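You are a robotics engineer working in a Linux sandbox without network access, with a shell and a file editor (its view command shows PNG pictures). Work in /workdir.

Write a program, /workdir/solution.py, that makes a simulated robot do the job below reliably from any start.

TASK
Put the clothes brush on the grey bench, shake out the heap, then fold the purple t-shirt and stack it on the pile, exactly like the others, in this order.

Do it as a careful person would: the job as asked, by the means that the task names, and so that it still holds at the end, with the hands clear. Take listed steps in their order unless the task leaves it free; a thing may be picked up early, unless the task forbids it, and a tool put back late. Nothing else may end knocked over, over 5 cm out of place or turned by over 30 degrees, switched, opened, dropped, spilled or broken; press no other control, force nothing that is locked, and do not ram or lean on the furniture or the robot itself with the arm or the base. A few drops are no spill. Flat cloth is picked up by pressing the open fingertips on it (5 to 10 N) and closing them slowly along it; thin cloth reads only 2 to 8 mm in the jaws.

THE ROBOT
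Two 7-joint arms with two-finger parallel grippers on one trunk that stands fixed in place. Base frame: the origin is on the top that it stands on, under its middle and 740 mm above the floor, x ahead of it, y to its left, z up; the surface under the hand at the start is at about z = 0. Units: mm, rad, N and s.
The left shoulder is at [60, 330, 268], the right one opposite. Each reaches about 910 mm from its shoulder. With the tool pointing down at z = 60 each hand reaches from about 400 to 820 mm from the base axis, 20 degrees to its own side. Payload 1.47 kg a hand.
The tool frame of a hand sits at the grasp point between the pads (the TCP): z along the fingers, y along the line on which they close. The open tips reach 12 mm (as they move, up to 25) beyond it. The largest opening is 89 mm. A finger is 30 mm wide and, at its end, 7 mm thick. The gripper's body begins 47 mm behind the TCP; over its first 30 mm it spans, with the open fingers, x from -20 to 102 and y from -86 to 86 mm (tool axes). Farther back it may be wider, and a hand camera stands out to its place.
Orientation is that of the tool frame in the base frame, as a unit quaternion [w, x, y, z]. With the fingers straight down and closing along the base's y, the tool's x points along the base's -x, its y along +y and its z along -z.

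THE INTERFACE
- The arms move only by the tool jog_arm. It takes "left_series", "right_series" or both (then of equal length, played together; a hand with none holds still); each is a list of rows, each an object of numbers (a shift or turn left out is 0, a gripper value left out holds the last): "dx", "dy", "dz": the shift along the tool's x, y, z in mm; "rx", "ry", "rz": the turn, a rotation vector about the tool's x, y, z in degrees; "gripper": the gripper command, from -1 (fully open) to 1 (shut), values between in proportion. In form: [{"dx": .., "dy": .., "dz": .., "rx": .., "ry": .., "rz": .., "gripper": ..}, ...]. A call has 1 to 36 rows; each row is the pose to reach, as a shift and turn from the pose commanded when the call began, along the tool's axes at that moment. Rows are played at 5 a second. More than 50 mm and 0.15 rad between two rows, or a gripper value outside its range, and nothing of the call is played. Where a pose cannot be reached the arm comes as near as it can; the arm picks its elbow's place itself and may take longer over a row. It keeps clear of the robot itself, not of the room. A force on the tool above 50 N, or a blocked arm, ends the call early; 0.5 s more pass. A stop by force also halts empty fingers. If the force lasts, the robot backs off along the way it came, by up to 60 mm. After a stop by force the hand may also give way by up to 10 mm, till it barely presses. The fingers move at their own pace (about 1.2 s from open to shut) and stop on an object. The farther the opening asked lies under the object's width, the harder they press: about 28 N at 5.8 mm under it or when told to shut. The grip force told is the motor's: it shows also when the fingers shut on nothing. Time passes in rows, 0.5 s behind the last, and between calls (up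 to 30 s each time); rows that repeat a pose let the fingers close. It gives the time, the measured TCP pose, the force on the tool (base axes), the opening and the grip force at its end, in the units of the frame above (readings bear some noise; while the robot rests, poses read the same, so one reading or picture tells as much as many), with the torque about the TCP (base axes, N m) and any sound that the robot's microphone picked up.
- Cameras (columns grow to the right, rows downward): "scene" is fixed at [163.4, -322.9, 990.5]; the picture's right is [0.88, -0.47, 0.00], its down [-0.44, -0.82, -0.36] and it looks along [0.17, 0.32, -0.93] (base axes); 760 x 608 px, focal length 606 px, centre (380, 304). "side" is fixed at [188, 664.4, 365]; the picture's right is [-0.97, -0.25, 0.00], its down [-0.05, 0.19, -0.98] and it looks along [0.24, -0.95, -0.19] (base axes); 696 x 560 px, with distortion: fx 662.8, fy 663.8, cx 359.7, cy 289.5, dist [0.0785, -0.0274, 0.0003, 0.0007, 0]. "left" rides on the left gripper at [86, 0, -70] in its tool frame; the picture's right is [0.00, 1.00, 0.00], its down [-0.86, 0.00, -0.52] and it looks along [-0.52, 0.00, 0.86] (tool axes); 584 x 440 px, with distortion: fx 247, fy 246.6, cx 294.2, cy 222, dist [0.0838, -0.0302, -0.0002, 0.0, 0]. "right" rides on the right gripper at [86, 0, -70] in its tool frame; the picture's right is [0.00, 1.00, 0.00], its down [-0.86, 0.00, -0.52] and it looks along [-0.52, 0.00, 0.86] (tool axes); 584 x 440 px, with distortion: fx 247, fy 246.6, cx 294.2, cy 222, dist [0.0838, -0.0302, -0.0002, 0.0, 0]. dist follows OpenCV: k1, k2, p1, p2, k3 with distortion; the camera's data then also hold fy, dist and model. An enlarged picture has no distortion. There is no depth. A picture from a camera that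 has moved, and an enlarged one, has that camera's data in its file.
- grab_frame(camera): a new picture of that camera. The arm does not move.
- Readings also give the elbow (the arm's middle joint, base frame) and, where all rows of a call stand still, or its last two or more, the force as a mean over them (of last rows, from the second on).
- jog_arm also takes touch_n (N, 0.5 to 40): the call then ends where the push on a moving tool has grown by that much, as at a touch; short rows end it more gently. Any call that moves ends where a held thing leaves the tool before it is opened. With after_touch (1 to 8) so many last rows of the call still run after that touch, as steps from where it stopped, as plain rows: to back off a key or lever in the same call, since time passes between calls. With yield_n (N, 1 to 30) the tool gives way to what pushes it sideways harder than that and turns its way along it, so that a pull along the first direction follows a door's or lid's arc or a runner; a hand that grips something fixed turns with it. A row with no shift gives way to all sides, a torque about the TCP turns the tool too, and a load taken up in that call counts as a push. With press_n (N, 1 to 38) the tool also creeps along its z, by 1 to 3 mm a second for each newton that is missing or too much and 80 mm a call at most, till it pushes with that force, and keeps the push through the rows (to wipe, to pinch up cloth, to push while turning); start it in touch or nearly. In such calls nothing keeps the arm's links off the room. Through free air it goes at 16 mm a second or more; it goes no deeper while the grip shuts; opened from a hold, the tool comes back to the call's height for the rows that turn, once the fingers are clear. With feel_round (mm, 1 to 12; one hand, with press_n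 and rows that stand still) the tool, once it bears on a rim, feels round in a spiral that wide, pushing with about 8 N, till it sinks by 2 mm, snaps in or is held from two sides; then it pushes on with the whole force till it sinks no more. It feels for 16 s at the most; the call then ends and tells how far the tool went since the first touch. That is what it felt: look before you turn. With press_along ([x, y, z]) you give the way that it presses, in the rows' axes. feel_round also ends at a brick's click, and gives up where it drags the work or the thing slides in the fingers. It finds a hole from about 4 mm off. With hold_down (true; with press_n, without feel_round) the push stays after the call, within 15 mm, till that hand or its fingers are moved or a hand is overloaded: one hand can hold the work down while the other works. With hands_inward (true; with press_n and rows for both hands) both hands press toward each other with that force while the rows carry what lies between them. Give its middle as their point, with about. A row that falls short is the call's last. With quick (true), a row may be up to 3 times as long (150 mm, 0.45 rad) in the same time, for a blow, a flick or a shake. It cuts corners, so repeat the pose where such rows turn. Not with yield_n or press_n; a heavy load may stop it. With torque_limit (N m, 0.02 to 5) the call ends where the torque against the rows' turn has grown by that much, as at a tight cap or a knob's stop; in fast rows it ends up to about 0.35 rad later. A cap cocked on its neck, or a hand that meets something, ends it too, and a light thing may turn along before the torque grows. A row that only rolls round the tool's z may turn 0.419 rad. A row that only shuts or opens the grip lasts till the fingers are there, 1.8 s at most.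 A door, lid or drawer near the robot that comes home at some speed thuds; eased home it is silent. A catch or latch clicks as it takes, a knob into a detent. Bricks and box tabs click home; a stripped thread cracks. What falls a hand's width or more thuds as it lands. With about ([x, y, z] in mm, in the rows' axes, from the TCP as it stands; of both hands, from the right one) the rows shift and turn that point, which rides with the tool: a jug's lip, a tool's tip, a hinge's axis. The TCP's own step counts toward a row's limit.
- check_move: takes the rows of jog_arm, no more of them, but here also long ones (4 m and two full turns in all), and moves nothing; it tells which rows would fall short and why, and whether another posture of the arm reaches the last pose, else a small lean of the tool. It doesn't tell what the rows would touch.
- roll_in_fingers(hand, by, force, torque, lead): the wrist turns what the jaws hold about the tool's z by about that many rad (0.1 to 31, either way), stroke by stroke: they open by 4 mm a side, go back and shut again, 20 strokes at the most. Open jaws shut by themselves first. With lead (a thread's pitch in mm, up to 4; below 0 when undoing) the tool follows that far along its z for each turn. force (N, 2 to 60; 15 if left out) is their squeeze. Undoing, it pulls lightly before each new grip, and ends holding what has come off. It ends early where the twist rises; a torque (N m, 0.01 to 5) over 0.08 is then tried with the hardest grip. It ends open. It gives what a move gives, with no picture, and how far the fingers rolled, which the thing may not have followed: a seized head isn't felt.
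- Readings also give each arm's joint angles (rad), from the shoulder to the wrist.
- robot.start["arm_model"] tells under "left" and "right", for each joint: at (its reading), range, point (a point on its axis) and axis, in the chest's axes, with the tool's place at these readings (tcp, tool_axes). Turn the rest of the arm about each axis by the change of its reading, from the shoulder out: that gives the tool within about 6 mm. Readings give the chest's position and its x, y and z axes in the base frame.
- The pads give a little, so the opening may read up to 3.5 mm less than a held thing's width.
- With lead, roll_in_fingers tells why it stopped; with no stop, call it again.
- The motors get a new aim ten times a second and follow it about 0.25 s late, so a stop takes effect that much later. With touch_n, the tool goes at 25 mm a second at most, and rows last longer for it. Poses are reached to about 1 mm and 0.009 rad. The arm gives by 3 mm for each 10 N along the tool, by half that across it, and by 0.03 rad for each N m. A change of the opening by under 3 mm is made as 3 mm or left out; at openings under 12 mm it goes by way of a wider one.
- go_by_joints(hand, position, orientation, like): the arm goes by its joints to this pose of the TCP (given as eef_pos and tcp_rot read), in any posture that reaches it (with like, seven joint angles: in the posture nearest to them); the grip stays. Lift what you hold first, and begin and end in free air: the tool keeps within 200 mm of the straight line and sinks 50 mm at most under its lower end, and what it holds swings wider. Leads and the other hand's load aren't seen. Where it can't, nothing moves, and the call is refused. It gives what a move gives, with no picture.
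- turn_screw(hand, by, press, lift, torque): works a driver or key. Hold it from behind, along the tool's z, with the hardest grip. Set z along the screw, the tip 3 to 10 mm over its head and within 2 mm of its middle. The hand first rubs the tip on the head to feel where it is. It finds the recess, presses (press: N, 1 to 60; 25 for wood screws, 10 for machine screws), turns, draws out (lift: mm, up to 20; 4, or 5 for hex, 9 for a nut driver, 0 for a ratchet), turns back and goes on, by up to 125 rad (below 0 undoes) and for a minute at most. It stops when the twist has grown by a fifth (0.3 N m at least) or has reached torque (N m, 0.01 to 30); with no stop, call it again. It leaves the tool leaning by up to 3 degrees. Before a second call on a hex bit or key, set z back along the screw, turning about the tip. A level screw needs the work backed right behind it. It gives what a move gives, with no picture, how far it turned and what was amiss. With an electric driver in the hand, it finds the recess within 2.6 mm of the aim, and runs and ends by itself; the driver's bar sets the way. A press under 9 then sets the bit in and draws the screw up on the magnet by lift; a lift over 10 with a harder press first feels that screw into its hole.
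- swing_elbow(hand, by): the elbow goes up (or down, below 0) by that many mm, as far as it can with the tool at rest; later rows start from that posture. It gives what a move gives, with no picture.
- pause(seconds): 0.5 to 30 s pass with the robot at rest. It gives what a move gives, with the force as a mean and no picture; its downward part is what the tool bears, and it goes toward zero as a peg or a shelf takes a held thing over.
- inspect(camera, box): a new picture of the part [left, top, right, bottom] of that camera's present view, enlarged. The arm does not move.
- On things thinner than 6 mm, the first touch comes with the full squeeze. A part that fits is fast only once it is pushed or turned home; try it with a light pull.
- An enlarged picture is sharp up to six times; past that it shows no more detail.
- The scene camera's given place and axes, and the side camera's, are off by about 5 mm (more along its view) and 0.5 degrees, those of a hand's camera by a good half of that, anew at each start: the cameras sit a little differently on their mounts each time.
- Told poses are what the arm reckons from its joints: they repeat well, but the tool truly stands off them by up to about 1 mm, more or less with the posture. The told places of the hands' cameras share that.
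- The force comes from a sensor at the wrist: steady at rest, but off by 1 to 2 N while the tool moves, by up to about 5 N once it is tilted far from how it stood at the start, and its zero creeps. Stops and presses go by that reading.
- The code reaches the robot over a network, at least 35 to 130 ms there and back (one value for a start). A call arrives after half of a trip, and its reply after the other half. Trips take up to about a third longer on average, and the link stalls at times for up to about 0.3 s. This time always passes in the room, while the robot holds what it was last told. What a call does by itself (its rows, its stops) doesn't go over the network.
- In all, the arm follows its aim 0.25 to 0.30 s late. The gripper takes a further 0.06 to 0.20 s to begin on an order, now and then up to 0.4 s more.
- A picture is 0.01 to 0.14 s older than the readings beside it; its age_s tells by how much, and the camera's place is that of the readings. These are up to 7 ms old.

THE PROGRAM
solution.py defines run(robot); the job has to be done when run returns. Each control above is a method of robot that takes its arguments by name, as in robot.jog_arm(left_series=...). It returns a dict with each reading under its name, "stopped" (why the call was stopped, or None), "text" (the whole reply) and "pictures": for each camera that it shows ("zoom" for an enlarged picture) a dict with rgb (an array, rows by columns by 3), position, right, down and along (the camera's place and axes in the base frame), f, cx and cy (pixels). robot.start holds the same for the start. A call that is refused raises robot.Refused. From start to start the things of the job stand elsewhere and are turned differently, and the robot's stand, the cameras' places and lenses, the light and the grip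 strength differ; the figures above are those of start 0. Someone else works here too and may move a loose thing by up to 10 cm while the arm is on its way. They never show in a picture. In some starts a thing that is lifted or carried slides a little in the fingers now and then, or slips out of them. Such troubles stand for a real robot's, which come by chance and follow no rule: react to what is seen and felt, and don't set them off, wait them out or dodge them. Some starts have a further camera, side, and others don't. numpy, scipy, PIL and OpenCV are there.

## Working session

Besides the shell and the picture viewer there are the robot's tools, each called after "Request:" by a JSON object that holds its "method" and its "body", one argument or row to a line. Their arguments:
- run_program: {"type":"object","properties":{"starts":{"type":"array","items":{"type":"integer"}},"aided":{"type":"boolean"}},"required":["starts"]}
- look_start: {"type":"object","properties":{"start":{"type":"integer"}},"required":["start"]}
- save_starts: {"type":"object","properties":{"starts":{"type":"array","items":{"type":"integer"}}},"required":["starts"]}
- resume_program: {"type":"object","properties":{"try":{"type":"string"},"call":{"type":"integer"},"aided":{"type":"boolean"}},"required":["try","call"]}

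Start 0 reads:
clock: 0.0
left_eef_pos: [374.8, 113.9, 337.3]
left_tcp_rot: [0.0, -0.001, 1.0, 0.0]
left_force: [0.0, 0.0, 0.0]
left_torque: [0.0, 0.0, 0.0]
left_finger_gap: 88.8
left_grip_force: 0.0
left_joint angles: [0.885, -0.339, -0.234, 2.059, -0.079, 1.414, -2.464]
left_elbow: [37.9, 376.0, 561.1]
right_eef_pos: [370.3, -276.5, 337.3]
right_tcp_rot: [-0.002, -0.001, 1.0, 0.001]
right_force: [0.0, 0.0, 0.0]
right_torque: [0.0, 0.0, 0.0]
right_finger_gap: 88.8
right_grip_force: 0.0
right_joint angles: [1.253, -0.827, -0.695, 2.201, -0.487, 1.63, -2.433]
right_elbow: [33.1, -519.1, 496.1]
chest position: [0.2, -0.1, 268.1]
chest axes: [[1.0, 0.0004, 0.0], [-0.0004, 1.0, 0.0], [0.0, 0.0, 1.0]]
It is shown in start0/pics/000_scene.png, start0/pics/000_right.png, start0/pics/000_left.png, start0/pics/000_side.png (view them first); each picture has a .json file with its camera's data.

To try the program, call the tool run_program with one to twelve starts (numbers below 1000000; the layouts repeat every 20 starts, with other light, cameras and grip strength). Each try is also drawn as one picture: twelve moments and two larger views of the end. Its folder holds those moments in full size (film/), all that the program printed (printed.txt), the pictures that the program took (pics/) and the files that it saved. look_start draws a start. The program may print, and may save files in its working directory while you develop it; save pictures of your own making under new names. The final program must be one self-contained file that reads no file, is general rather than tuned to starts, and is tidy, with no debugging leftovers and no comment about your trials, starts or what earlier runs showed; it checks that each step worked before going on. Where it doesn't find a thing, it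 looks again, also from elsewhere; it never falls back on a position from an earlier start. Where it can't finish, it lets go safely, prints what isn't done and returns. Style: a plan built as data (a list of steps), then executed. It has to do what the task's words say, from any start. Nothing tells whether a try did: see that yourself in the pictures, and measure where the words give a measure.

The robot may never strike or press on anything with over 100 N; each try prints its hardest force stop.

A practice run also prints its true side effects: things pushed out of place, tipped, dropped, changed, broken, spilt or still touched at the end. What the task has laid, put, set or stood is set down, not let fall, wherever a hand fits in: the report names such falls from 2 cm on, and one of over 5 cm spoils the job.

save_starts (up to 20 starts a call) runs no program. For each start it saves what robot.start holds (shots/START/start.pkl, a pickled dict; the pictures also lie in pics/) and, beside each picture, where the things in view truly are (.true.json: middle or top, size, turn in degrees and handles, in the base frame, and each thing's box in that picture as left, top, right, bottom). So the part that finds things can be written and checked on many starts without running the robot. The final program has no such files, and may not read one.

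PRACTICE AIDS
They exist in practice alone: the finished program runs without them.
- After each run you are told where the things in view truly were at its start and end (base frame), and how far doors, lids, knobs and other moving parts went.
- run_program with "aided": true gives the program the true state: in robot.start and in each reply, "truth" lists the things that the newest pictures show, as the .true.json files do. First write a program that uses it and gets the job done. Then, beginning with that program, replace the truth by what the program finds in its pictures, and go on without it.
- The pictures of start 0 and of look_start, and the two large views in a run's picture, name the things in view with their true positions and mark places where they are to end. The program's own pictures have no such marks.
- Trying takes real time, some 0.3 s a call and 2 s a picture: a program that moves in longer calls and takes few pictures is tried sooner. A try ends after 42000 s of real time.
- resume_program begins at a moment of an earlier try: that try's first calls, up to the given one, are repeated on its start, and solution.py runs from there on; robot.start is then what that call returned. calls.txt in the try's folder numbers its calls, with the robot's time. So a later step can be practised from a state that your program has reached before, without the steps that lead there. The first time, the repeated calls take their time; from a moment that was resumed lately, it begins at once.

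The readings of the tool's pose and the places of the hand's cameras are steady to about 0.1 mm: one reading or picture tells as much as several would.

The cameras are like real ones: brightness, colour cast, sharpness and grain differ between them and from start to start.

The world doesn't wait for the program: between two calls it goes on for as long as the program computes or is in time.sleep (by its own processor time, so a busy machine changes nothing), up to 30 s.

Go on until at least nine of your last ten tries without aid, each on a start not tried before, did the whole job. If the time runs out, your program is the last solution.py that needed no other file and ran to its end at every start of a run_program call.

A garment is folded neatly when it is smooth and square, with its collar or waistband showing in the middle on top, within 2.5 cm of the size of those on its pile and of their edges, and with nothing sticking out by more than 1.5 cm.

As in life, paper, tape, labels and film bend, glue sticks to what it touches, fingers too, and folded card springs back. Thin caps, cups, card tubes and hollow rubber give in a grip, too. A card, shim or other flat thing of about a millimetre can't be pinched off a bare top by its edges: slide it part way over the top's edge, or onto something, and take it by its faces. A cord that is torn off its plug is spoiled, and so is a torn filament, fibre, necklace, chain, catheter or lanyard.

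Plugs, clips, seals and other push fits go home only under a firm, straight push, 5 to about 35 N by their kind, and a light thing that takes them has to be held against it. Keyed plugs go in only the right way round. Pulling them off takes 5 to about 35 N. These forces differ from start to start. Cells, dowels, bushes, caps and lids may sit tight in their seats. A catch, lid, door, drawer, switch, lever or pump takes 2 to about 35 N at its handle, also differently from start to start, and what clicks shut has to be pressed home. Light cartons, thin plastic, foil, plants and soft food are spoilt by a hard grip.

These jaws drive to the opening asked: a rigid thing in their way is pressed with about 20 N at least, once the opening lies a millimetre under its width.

```bash
cd /workdir; ls -laR . | head -50; nproc; free -g; python3 -c "import numpy, scipy, cv2, PIL, sys; print(sys.version, numpy.__version__, scipy.__version__, cv2.__version__)"
```

```text
.:
total 16
drwxr-xr-x  4 agent agent 4096 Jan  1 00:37 .
drwxr-xr-x 22 root  root  4096 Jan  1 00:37 ..
drwxr-xr-x  2 agent agent 4096 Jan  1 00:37 pics
drwxr-xr-x  3 agent agent 4096 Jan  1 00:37 start0

./pics:
total 8
drwxr-xr-x 2 agent agent 4096 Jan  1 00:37 .
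drwxr-xr-x 4 agent agent 4096 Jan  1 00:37 ..

./start0:
total 12
drwxr-xr-x 3 agent agent 4096 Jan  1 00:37 .
drwxr-xr-x 4 agent agent 4096 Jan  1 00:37 ..
drwxr-xr-x 2 agent agent 4096 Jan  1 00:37 pics

./start0/pics:
total 1528
drwxr-xr-x 2 agent agent   4096 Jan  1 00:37 .
drwxr-xr-x 3 agent agent   4096 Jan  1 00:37 ..
-rw-r--r-- 1 agent agent    267 Jan  1  1970 000_left.json
-rw-r--r-- 1 agent agent 307666 Jan  1  1970 000_left.png
-rw-r--r-- 1 agent agent    268 Jan  1  1970 000_right.json
-rw-r--r-- 1 agent agent 274558 Jan  1  1970 000_right.png
-rw-r--r-- 1 agent agent    196 Jan  1  1970 000_scene.json
-rw-r--r-- 1 agent agent 559169 Jan  1  1970 000_scene.png
-rw-r--r-- 1 agent agent    274 Jan  1  1970 000_side.json
-rw-r--r-- 1 agent agent 388901 Jan  1  1970 000_side.png
2
               total        used        free      shared  buff/cache   available
Mem:               3           0           3           0           0           3
Swap:              0           0           0
3.13.15 (main, Aug  5 2026, 12:25:43) [GCC 15.3.0] 2.3.5 1.16.1 4.12.0
```

View /workdir/start0/pics/000_scene.png

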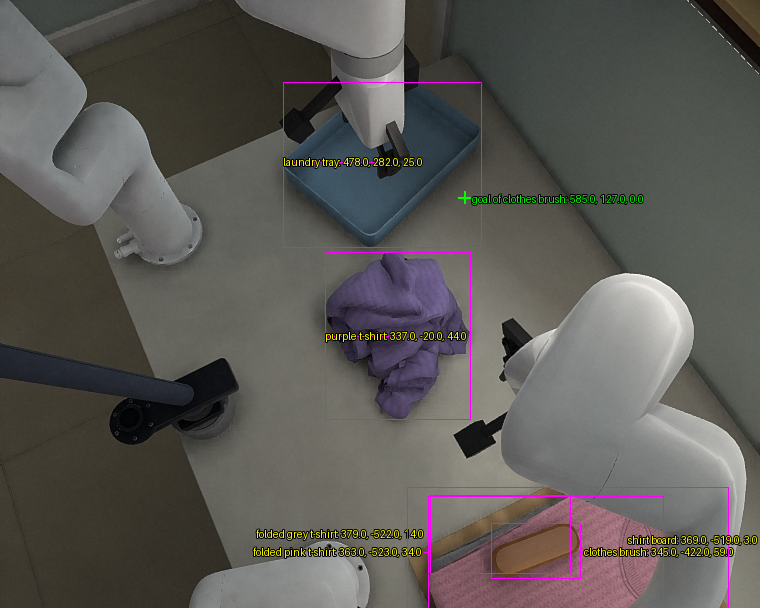

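View /workdir/start0/pics/000_right.png

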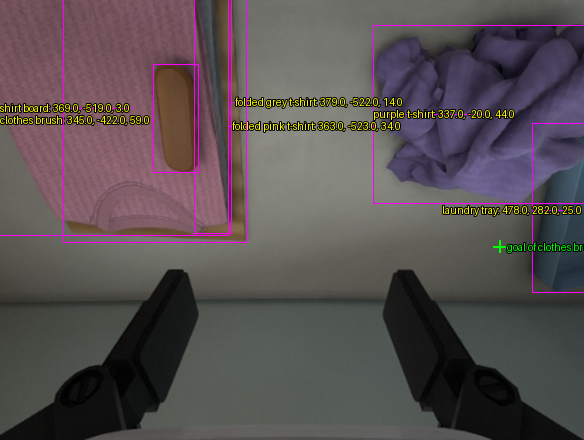

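View /workdir/start0/pics/000_left.png

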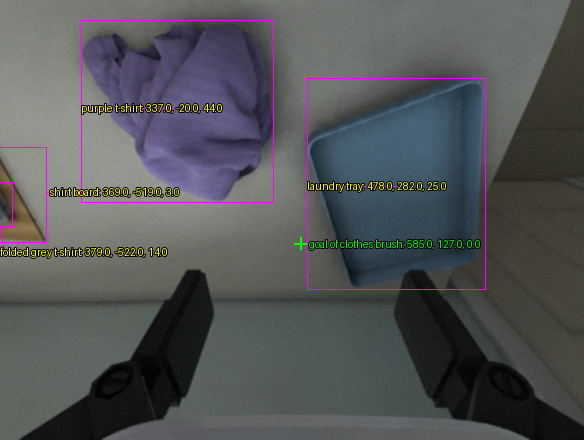

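View /workdir/start0/pics/000_side.png

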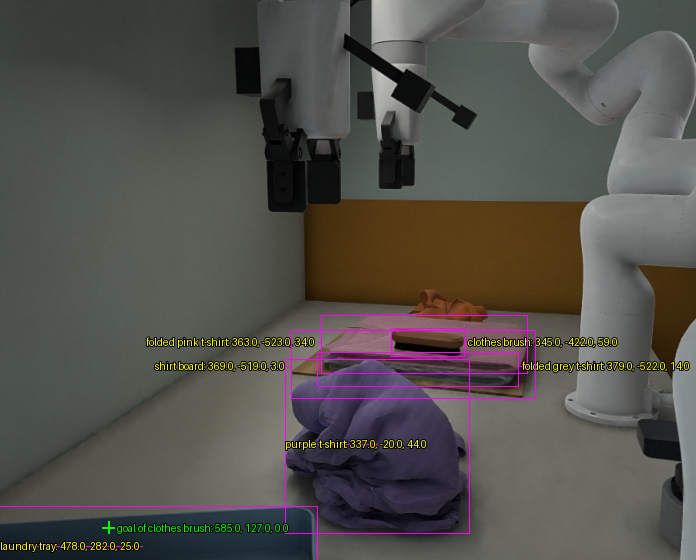

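Request:
{"method": "save_starts", "body": {
  "starts": [0,1,2,3,4,5,6,7,8,9,10,11,12,13,14,15,16,17,18,19]
}}

```text
shots/0: start.pkl, pics/000_scene.true.json, pics/000_right.true.json, pics/000_left.true.json, pics/000_side.true.json
shots/1: start.pkl, pics/000_scene.true.json, pics/000_right.true.json, pics/000_left.true.json, pics/000_side.true.json
shots/2: start.pkl, pics/000_scene.true.json, pics/000_right.true.json, pics/000_left.true.json, pics/000_side.true.json
shots/3: start.pkl, pics/000_scene.true.json, pics/000_right.true.json, pics/000_left.true.json, pics/000_side.true.json
shots/4: start.pkl, pics/000_scene.true.json, pics/000_right.true.json, pics/000_left.true.json, pics/000_side.true.json
shots/5: start.pkl, pics/000_scene.true.json, pics/000_right.true.json, pics/000_left.true.json, pics/000_side.true.json
shots/6: start.pkl, pics/000_scene.true.json, pics/000_right.true.json, pics/000_left.true.json, pics/000_side.true.json
shots/7: start.pkl, pics/000_scene.true.json, pics/000_right.true.json, pics/000_left.true.json, pics/000_side.true.json
shots/8: start.pkl, pics/000_scene.true.json, pics/000_right.true.json, pics/000_left.true.json, pics/000_side.true.json
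shots/9: start.pkl, pics/000_scene.true.json, pics/000_right.true.json, pics/000_left.true.json, pics/000_side.true.json
shots/10: start.pkl, pics/000_scene.true.json, pics/000_right.true.json, pics/000_left.true.json, pics/000_side.true.json
shots/11: start.pkl, pics/000_scene.true.json, pics/000_right.true.json, pics/000_left.true.json, pics/000_side.true.json
shots/12: start.pkl, pics/000_scene.true.json, pics/000_right.true.json, pics/000_left.true.json, pics/000_side.true.json
shots/13: start.pkl, pics/000_scene.true.json, pics/000_right.true.json, pics/000_left.true.json, pics/000_side.true.json
shots/14: start.pkl, pics/000_scene.true.json, pics/000_right.true.json, pics/000_left.true.json, pics/000_side.true.json
shots/15: start.pkl, pics/000_scene.true.json, pics/000_right.true.json, pics/000_left.true.json, pics/000_side.true.json
shots/16: start.pkl, pics/000_scene.true.json, pics/000_right.true.json, pics/000_left.true.json, pics/000_side.true.json
shots/17: start.pkl, pics/000_scene.true.json, pics/000_right.true.json, pics/000_left.true.json, pics/000_side.true.json
shots/18: start.pkl, pics/000_scene.true.json, pics/000_right.true.json, pics/000_left.true.json, pics/000_side.true.json
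shots/19: start.pkl, pics/000_scene.true.json, pics/000_right.true.json, pics/000_left.true.json, pics/000_side.true.json
```

```bash
cd /workdir; cat start0/pics/*.json
```

```text
{"position": [289.1, 113.5, 407.1], "right": [-0.0018, 1.0, 0.0001], "down": [0.8561, 0.0015, 0.5168], "along": [0.5168, 0.001, -0.8561], "f": 247.0, "cx": 294.2, "cy": 222.0, "fy": 246.6, "dist": [0.0838, -0.0302, -0.0002, 0.0, 0], "model": "radial", "age_s": 0.049}{"position": [284.1, -277.1, 407.6], "right": [-0.0014, 1.0, 0.0033], "down": [0.858, -0.0005, 0.5136], "along": [0.5136, 0.0035, -0.858], "f": 247.0, "cx": 294.2, "cy": 222.0, "fy": 246.6, "dist": [0.0838, -0.0302, -0.0002, 0.0, 0], "model": "radial", "age_s": 0.043}{"position": [163.4, -322.9, 990.5], "right": [0.8803, -0.4744, 0.0], "down": [-0.4427, -0.8215, -0.3593], "along": [0.1705, 0.3163, -0.9332], "f": 606.0, "cx": 380.0, "cy": 304.0, "age_s": 0.023}{"position": [188.0, 664.4, 365.0], "right": [-0.9694, -0.2457, 0.0], "down": [-0.0472, 0.1862, -0.9814], "along": [0.2411, -0.9513, -0.1921], "f": 662.8, "cx": 359.7, "cy": 289.5, "fy": 663.8, "dist": [0.0785, -0.0274, 0.0003, 0.0007, 0], "model": "radial", "age_s": 0.022}
```

```bash
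cd /workdir; cat shots/0/pics/000_scene.true.json; echo; cat shots/0/pics/000_side.true.json; echo; python3 -c "
import pickle
s=pickle.load(open('shots/0/start.pkl','rb'))
for k,v in s.items():
    if k=='pictures':
        for c,p in v.items(): print(c,{a:(b if a!='rgb' else b.shape) for a,b in p.items()})
    else: print(k,v)
"
python3 -c "
from PIL import Image
for k in range(0,20,6):
    im=Image.new('RGB',(760*3,608*2))
    for i in range(6):
        if k+i<20: im.paste(Image.open(f'shots/{k+i}/pics/000_scene.png'),(760*(i%3),608*(i//3)))
    im.resize((1710,912),Image.LANCZOS).save(f'/tmp/m{k}.png')
"
```

```text
{"time_s": 0.0, "things": [{"name": "clothes brush", "centre": [345.0, -422.0, 59.0], "size": [126.0, 42.0, 30.0], "yaw": -9.0, "tilt": 0, "foot_top_z": [44.0, 74.0], "box": [491, 523, 580, 578]}, {"name": "grey bench", "top": [345.0, -253.0, 0.0], "size": [1380.0, 780.0], "yaw": -90.0}, {"name": "purple t-shirt", "centre": [337.0, -20.0, 44.0], "corners": [[247.0, 51.0, 3.0], [271.0, -165.0, 7.0], [445.0, -91.0, 10.0], [400.0, 55.0, 62.0]], "top_z": 144.0, "own_corners": [[243.0, -28.0, 3.0], [347.0, -2.0, 2.0], [256.0, -145.0, 12.0], [268.0, 39.0, 1.0]], "lies_open": 0.12, "neck": [446.0, -52.0, 4.0], "box": [325, 252, 470, 419]}, {"name": "laundry tray", "centre": [478.0, 282.0, 25.0], "size": [310.0, 230.0, 50.0], "yaw": -161.0, "tilt": 0, "foot_top_z": [0.0, 50.0], "box": [283, 82, 481, 247]}, {"name": "folded pink t-shirt", "centre": [363.0, -523.0, 34.0], "size": [286.0, 372.0, 20.0], "yaw": -92.0, "tilt": 0, "foot_top_z": [25.0, 44.0], "box": [428, 496, 663, 608]}, {"name": "folded grey t-shirt", "centre": [379.0, -522.0, 14.0], "size": [286.0, 372.0, 20.0], "yaw": -95.0, "tilt": 0, "foot_top_z": [1.0, 27.0], "box": [430, 495, 570, 573]}, {"name":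 "shirt board", "centre": [369.0, -519.0, 3.0], "size": [320.0, 390.0, 5.0], "yaw": -93.0, "tilt": 0, "foot_top_z": [0.0, 5.0], "box": [407, 487, 728, 608]}]}
{"time_s": 0.0, "things": [{"name": "clothes brush", "centre": [345.0, -422.0, 59.0], "size": [126.0, 42.0, 30.0], "yaw": -9.0, "tilt": 0, "foot_top_z": [44.0, 74.0], "box": [391, 328, 464, 356]}, {"name": "grey bench", "top": [345.0, -253.0, 0.0], "size": [1380.0, 780.0], "yaw": -90.0}, {"name": "purple t-shirt", "centre": [337.0, -20.0, 44.0], "corners": [[247.0, 51.0, 3.0], [271.0, -165.0, 7.0], [445.0, -91.0, 10.0], [400.0, 55.0, 62.0]], "top_z": 144.0, "own_corners": [[243.0, -28.0, 3.0], [347.0, -2.0, 2.0], [256.0, -145.0, 12.0], [268.0, 39.0, 1.0]], "lies_open": 0.12, "neck": [446.0, -52.0, 4.0], "box": [285, 359, 469, 533]}, {"name": "laundry tray", "centre": [478.0, 282.0, 25.0], "size": [310.0, 230.0, 50.0], "yaw": -161.0, "tilt": 0, "foot_top_z": [0.0, 50.0], "box": [-7, 506, 317, 586]}, {"name": "folded pink t-shirt", "centre": [363.0, -523.0, 34.0], "size": [286.0, 372.0, 20.0], "yaw": -92.0, "tilt": 0, "foot_top_z": [25.0, 44.0], "box": [321, 315, 527, 373]}, {"name": "folded grey t-shirt", "centre": [379.0, -522.0, 14.0], "size": [286.0, 372.0, 20.0], "yaw": -95.0, "tilt": 0, "foot_top_z": [1.0, 27.0], "box": [317, 352, 518, 386]}, {"name": "shirt board", "centre": [369.0, -519.0, 3.0], "size": [320.0, 390.0, 5.0], "yaw": -93.0, "tilt": 0, "foot_top_z": [0.0, 5.0], "box": [291, 330, 535, 398]}]}
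stopped None
text clock: 0.0
left_eef_pos: [374.8, 113.9, 337.3]
left_tcp_rot: [0.0, -0.001, 1.0, 0.0]
left_force: [0.0, 0.0, 0.0]
left_torque: [0.0, 0.0, 0.0]
left_finger_gap: 88.8
left_grip_force: 0.0
left_joint angles: [0.885, -0.339, -0.234, 2.059, -0.079, 1.414, -2.464]
left_elbow: [37.9, 376.0, 561.1]
right_eef_pos: [370.3, -276.5, 337.3]
right_tcp_rot: [-0.002, -0.001, 1.0, 0.001]
right_force: [0.0, 0.0, 0.0]
right_torque: [0.0, 0.0, 0.0]
right_finger_gap: 88.8
right_grip_force: 0.0
right_joint angles: [1.253, -0.827, -0.695, 2.201, -0.487, 1.63, -2.433]
right_elbow: [33.1, -519.1, 496.1]
chest position: [0.2, -0.1, 268.1]
chest axes: [[1.0, 0.0004, 0.0], [-0.0004, 1.0, 0.0], [0.0, 0.0, 1.0]]
clock 0.0
left_eef_pos [374.8, 113.9, 337.3]
left_tcp_rot [0.0, -0.001, 1.0, 0.0]
left_force [0.0, 0.0, 0.0]
left_torque [0.0, 0.0, 0.0]
left_finger_gap 88.8
left_grip_force 0.0
left_joint angles [0.885, -0.339, -0.234, 2.059, -0.079, 1.414, -2.464]
left_elbow [37.9, 376.0, 561.1]
right_eef_pos [370.3, -276.5, 337.3]
right_tcp_rot [-0.002, -0.001, 1.0, 0.001]
right_force [0.0, 0.0, 0.0]
right_torque [0.0, 0.0, 0.0]
right_finger_gap 88.8
right_grip_force 0.0
right_joint angles [1.253, -0.827, -0.695, 2.201, -0.487, 1.63, -2.433]
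right_elbow [33.1, -519.1, 496.1]
chest position [0.2, -0.1, 268.1]
chest axes [[1.0, 0.0004, 0.0], [-0.0004, 1.0, 0.0], [0.0, 0.0, 1.0]]
scene {'position': array([ 163.4, -322.9,  990.5]), 'right': array([ 0.8803, -0.4744,  0.    ]), 'down': array([-0.4427, -0.8215, -0.3593]), 'along': array([ 0.1705,  0.3163, -0.9332]), 'f': 606.0, 'cx': 380.0, 'cy': 304.0, 'age_s': 0.023, 'rgb': (608, 760, 3)}
right {'position': array([ 284.1, -277.1,  407.6]), 'right': array([-0.0014,  1.    ,  0.0033]), 'down': array([ 8.580e-01, -5.000e-04,  5.136e-01]), 'along': array([ 0.5136,  0.0035, -0.858 ]), 'f': 247.0, 'cx': 294.2, 'cy': 222.0, 'fy': 246.6, 'dist': array([ 0.0838, -0.0302, -0.0002,  0.    ,  0.    ]), 'model': 'radial', 'age_s': 0.043, 'rgb': (440, 584, 3)}
left {'position': array([289.1, 113.5, 407.1]), 'right': array([-1.8e-03,  1.0e+00,  1.0e-04]), 'down': array([0.8561, 0.0015, 0.5168]), 'along': array([ 0.5168,  0.001 , -0.8561]), 'f': 247.0, 'cx': 294.2, 'cy': 222.0, 'fy': 246.6, 'dist': array([ 0.0838, -0.0302, -0.0002,  0.    ,  0.    ]), 'model': 'radial', 'age_s': 0.049, 'rgb': (440, 584, 3)}
side {'position': array([188. , 664.4, 365. ]), 'right': array([-0.9694, -0.2457,  0.    ]), 'down': array([-0.0472,  0.1862, -0.9814]), 'along': array([ 0.2411, -0.9513, -0.1921]), 'f': 662.8, 'cx': 359.7, 'cy': 289.5, 'fy': 663.8, 'dist': array([ 0.0785, -0.0274,  0.0003,  0.0007,  0.    ]), 'model': 'radial', 'age_s': 0.022, 'rgb': (560, 696, 3)}
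arm_model {'left': {'at': [0.88436, -0.33912, -0.23387, 2.05879, -0.07767, 1.41319, -2.4651], 'range': [[-3.05433, 3.05433], [-2.02458, 2.05949], [-3.05433, 3.05433], [-0.05236, 3.15905], [-3.05433, 3.05433], [-1.65806, 3.10669], [-3.05433, 3.05433]], 'point': [[60.0, 330.0, 0.0], [60.0, 330.0, 0.0], [-1.8, 405.4, 276.3], [38.2, 375.9, 293.3], [315.3, 161.5, 316.1], [315.3, 161.5, 316.1], [374.7, 113.9, 219.2]], 'axis': [[0.0, 0.0, -1.0], [0.7735, 0.6338, 0.0], [0.2109, -0.2573, -0.943], [0.6139, 0.7856, -0.0771], [-0.7708, 0.6177, 0.1562], [0.6253, 0.7804, -0.0005], [-0.0003, 0.0008, 1.0]], 'slides': [False, False, False, False, False, False, False], 'tcp': [374.7, 113.8, 69.4], 'tool_axes': [[-1.0, -0.001, -0.0003], [-0.001, 1.0, -0.0008], [0.0003, -0.0008, -1.0]]}, 'right': {'at': [1.25384, -0.82694, -0.69412, 2.20086, -0.48712, 1.62979, -2.43247], 'range': [[-3.05433, 3.05433], [-2.02458, 2.05949], [-3.05433, 3.05433], [-0.05236, 3.15905], [-3.05433, 3.05433], [-1.65806, 3.10669], [-3.05433, 3.05433]], 'point': [[60.0, -330.0, 0.0], [60.0, -330.0, 0.0], [-7.2, -534.9, 198.4], [33.2, -519.4, 228.1], [313.4, -326.9, 316.2], [313.4, -326.9, 316.2], [370.8, -277.2, 219.2]], 'axis': [[0.0, 0.0, 1.0], [-0.9502, 0.3117, 0.0], [-0.2294, -0.6992, 0.6771], [-0.5953, 0.6512, 0.4707], [0.7574, 0.6504, 0.058], [-0.6516, 0.7585, 0.0039], [-0.0033, 0.0023, -1.0]], 'slides': [False, False, False, False, False, False, False], 'tcp': [370.3, -276.8, 69.4], 'tool_axes': [[-1.0, -0.0006, 0.0033], [-0.0006, 1.0, 0.0023], [-0.0033, 0.0023, -1.0]]}}
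```

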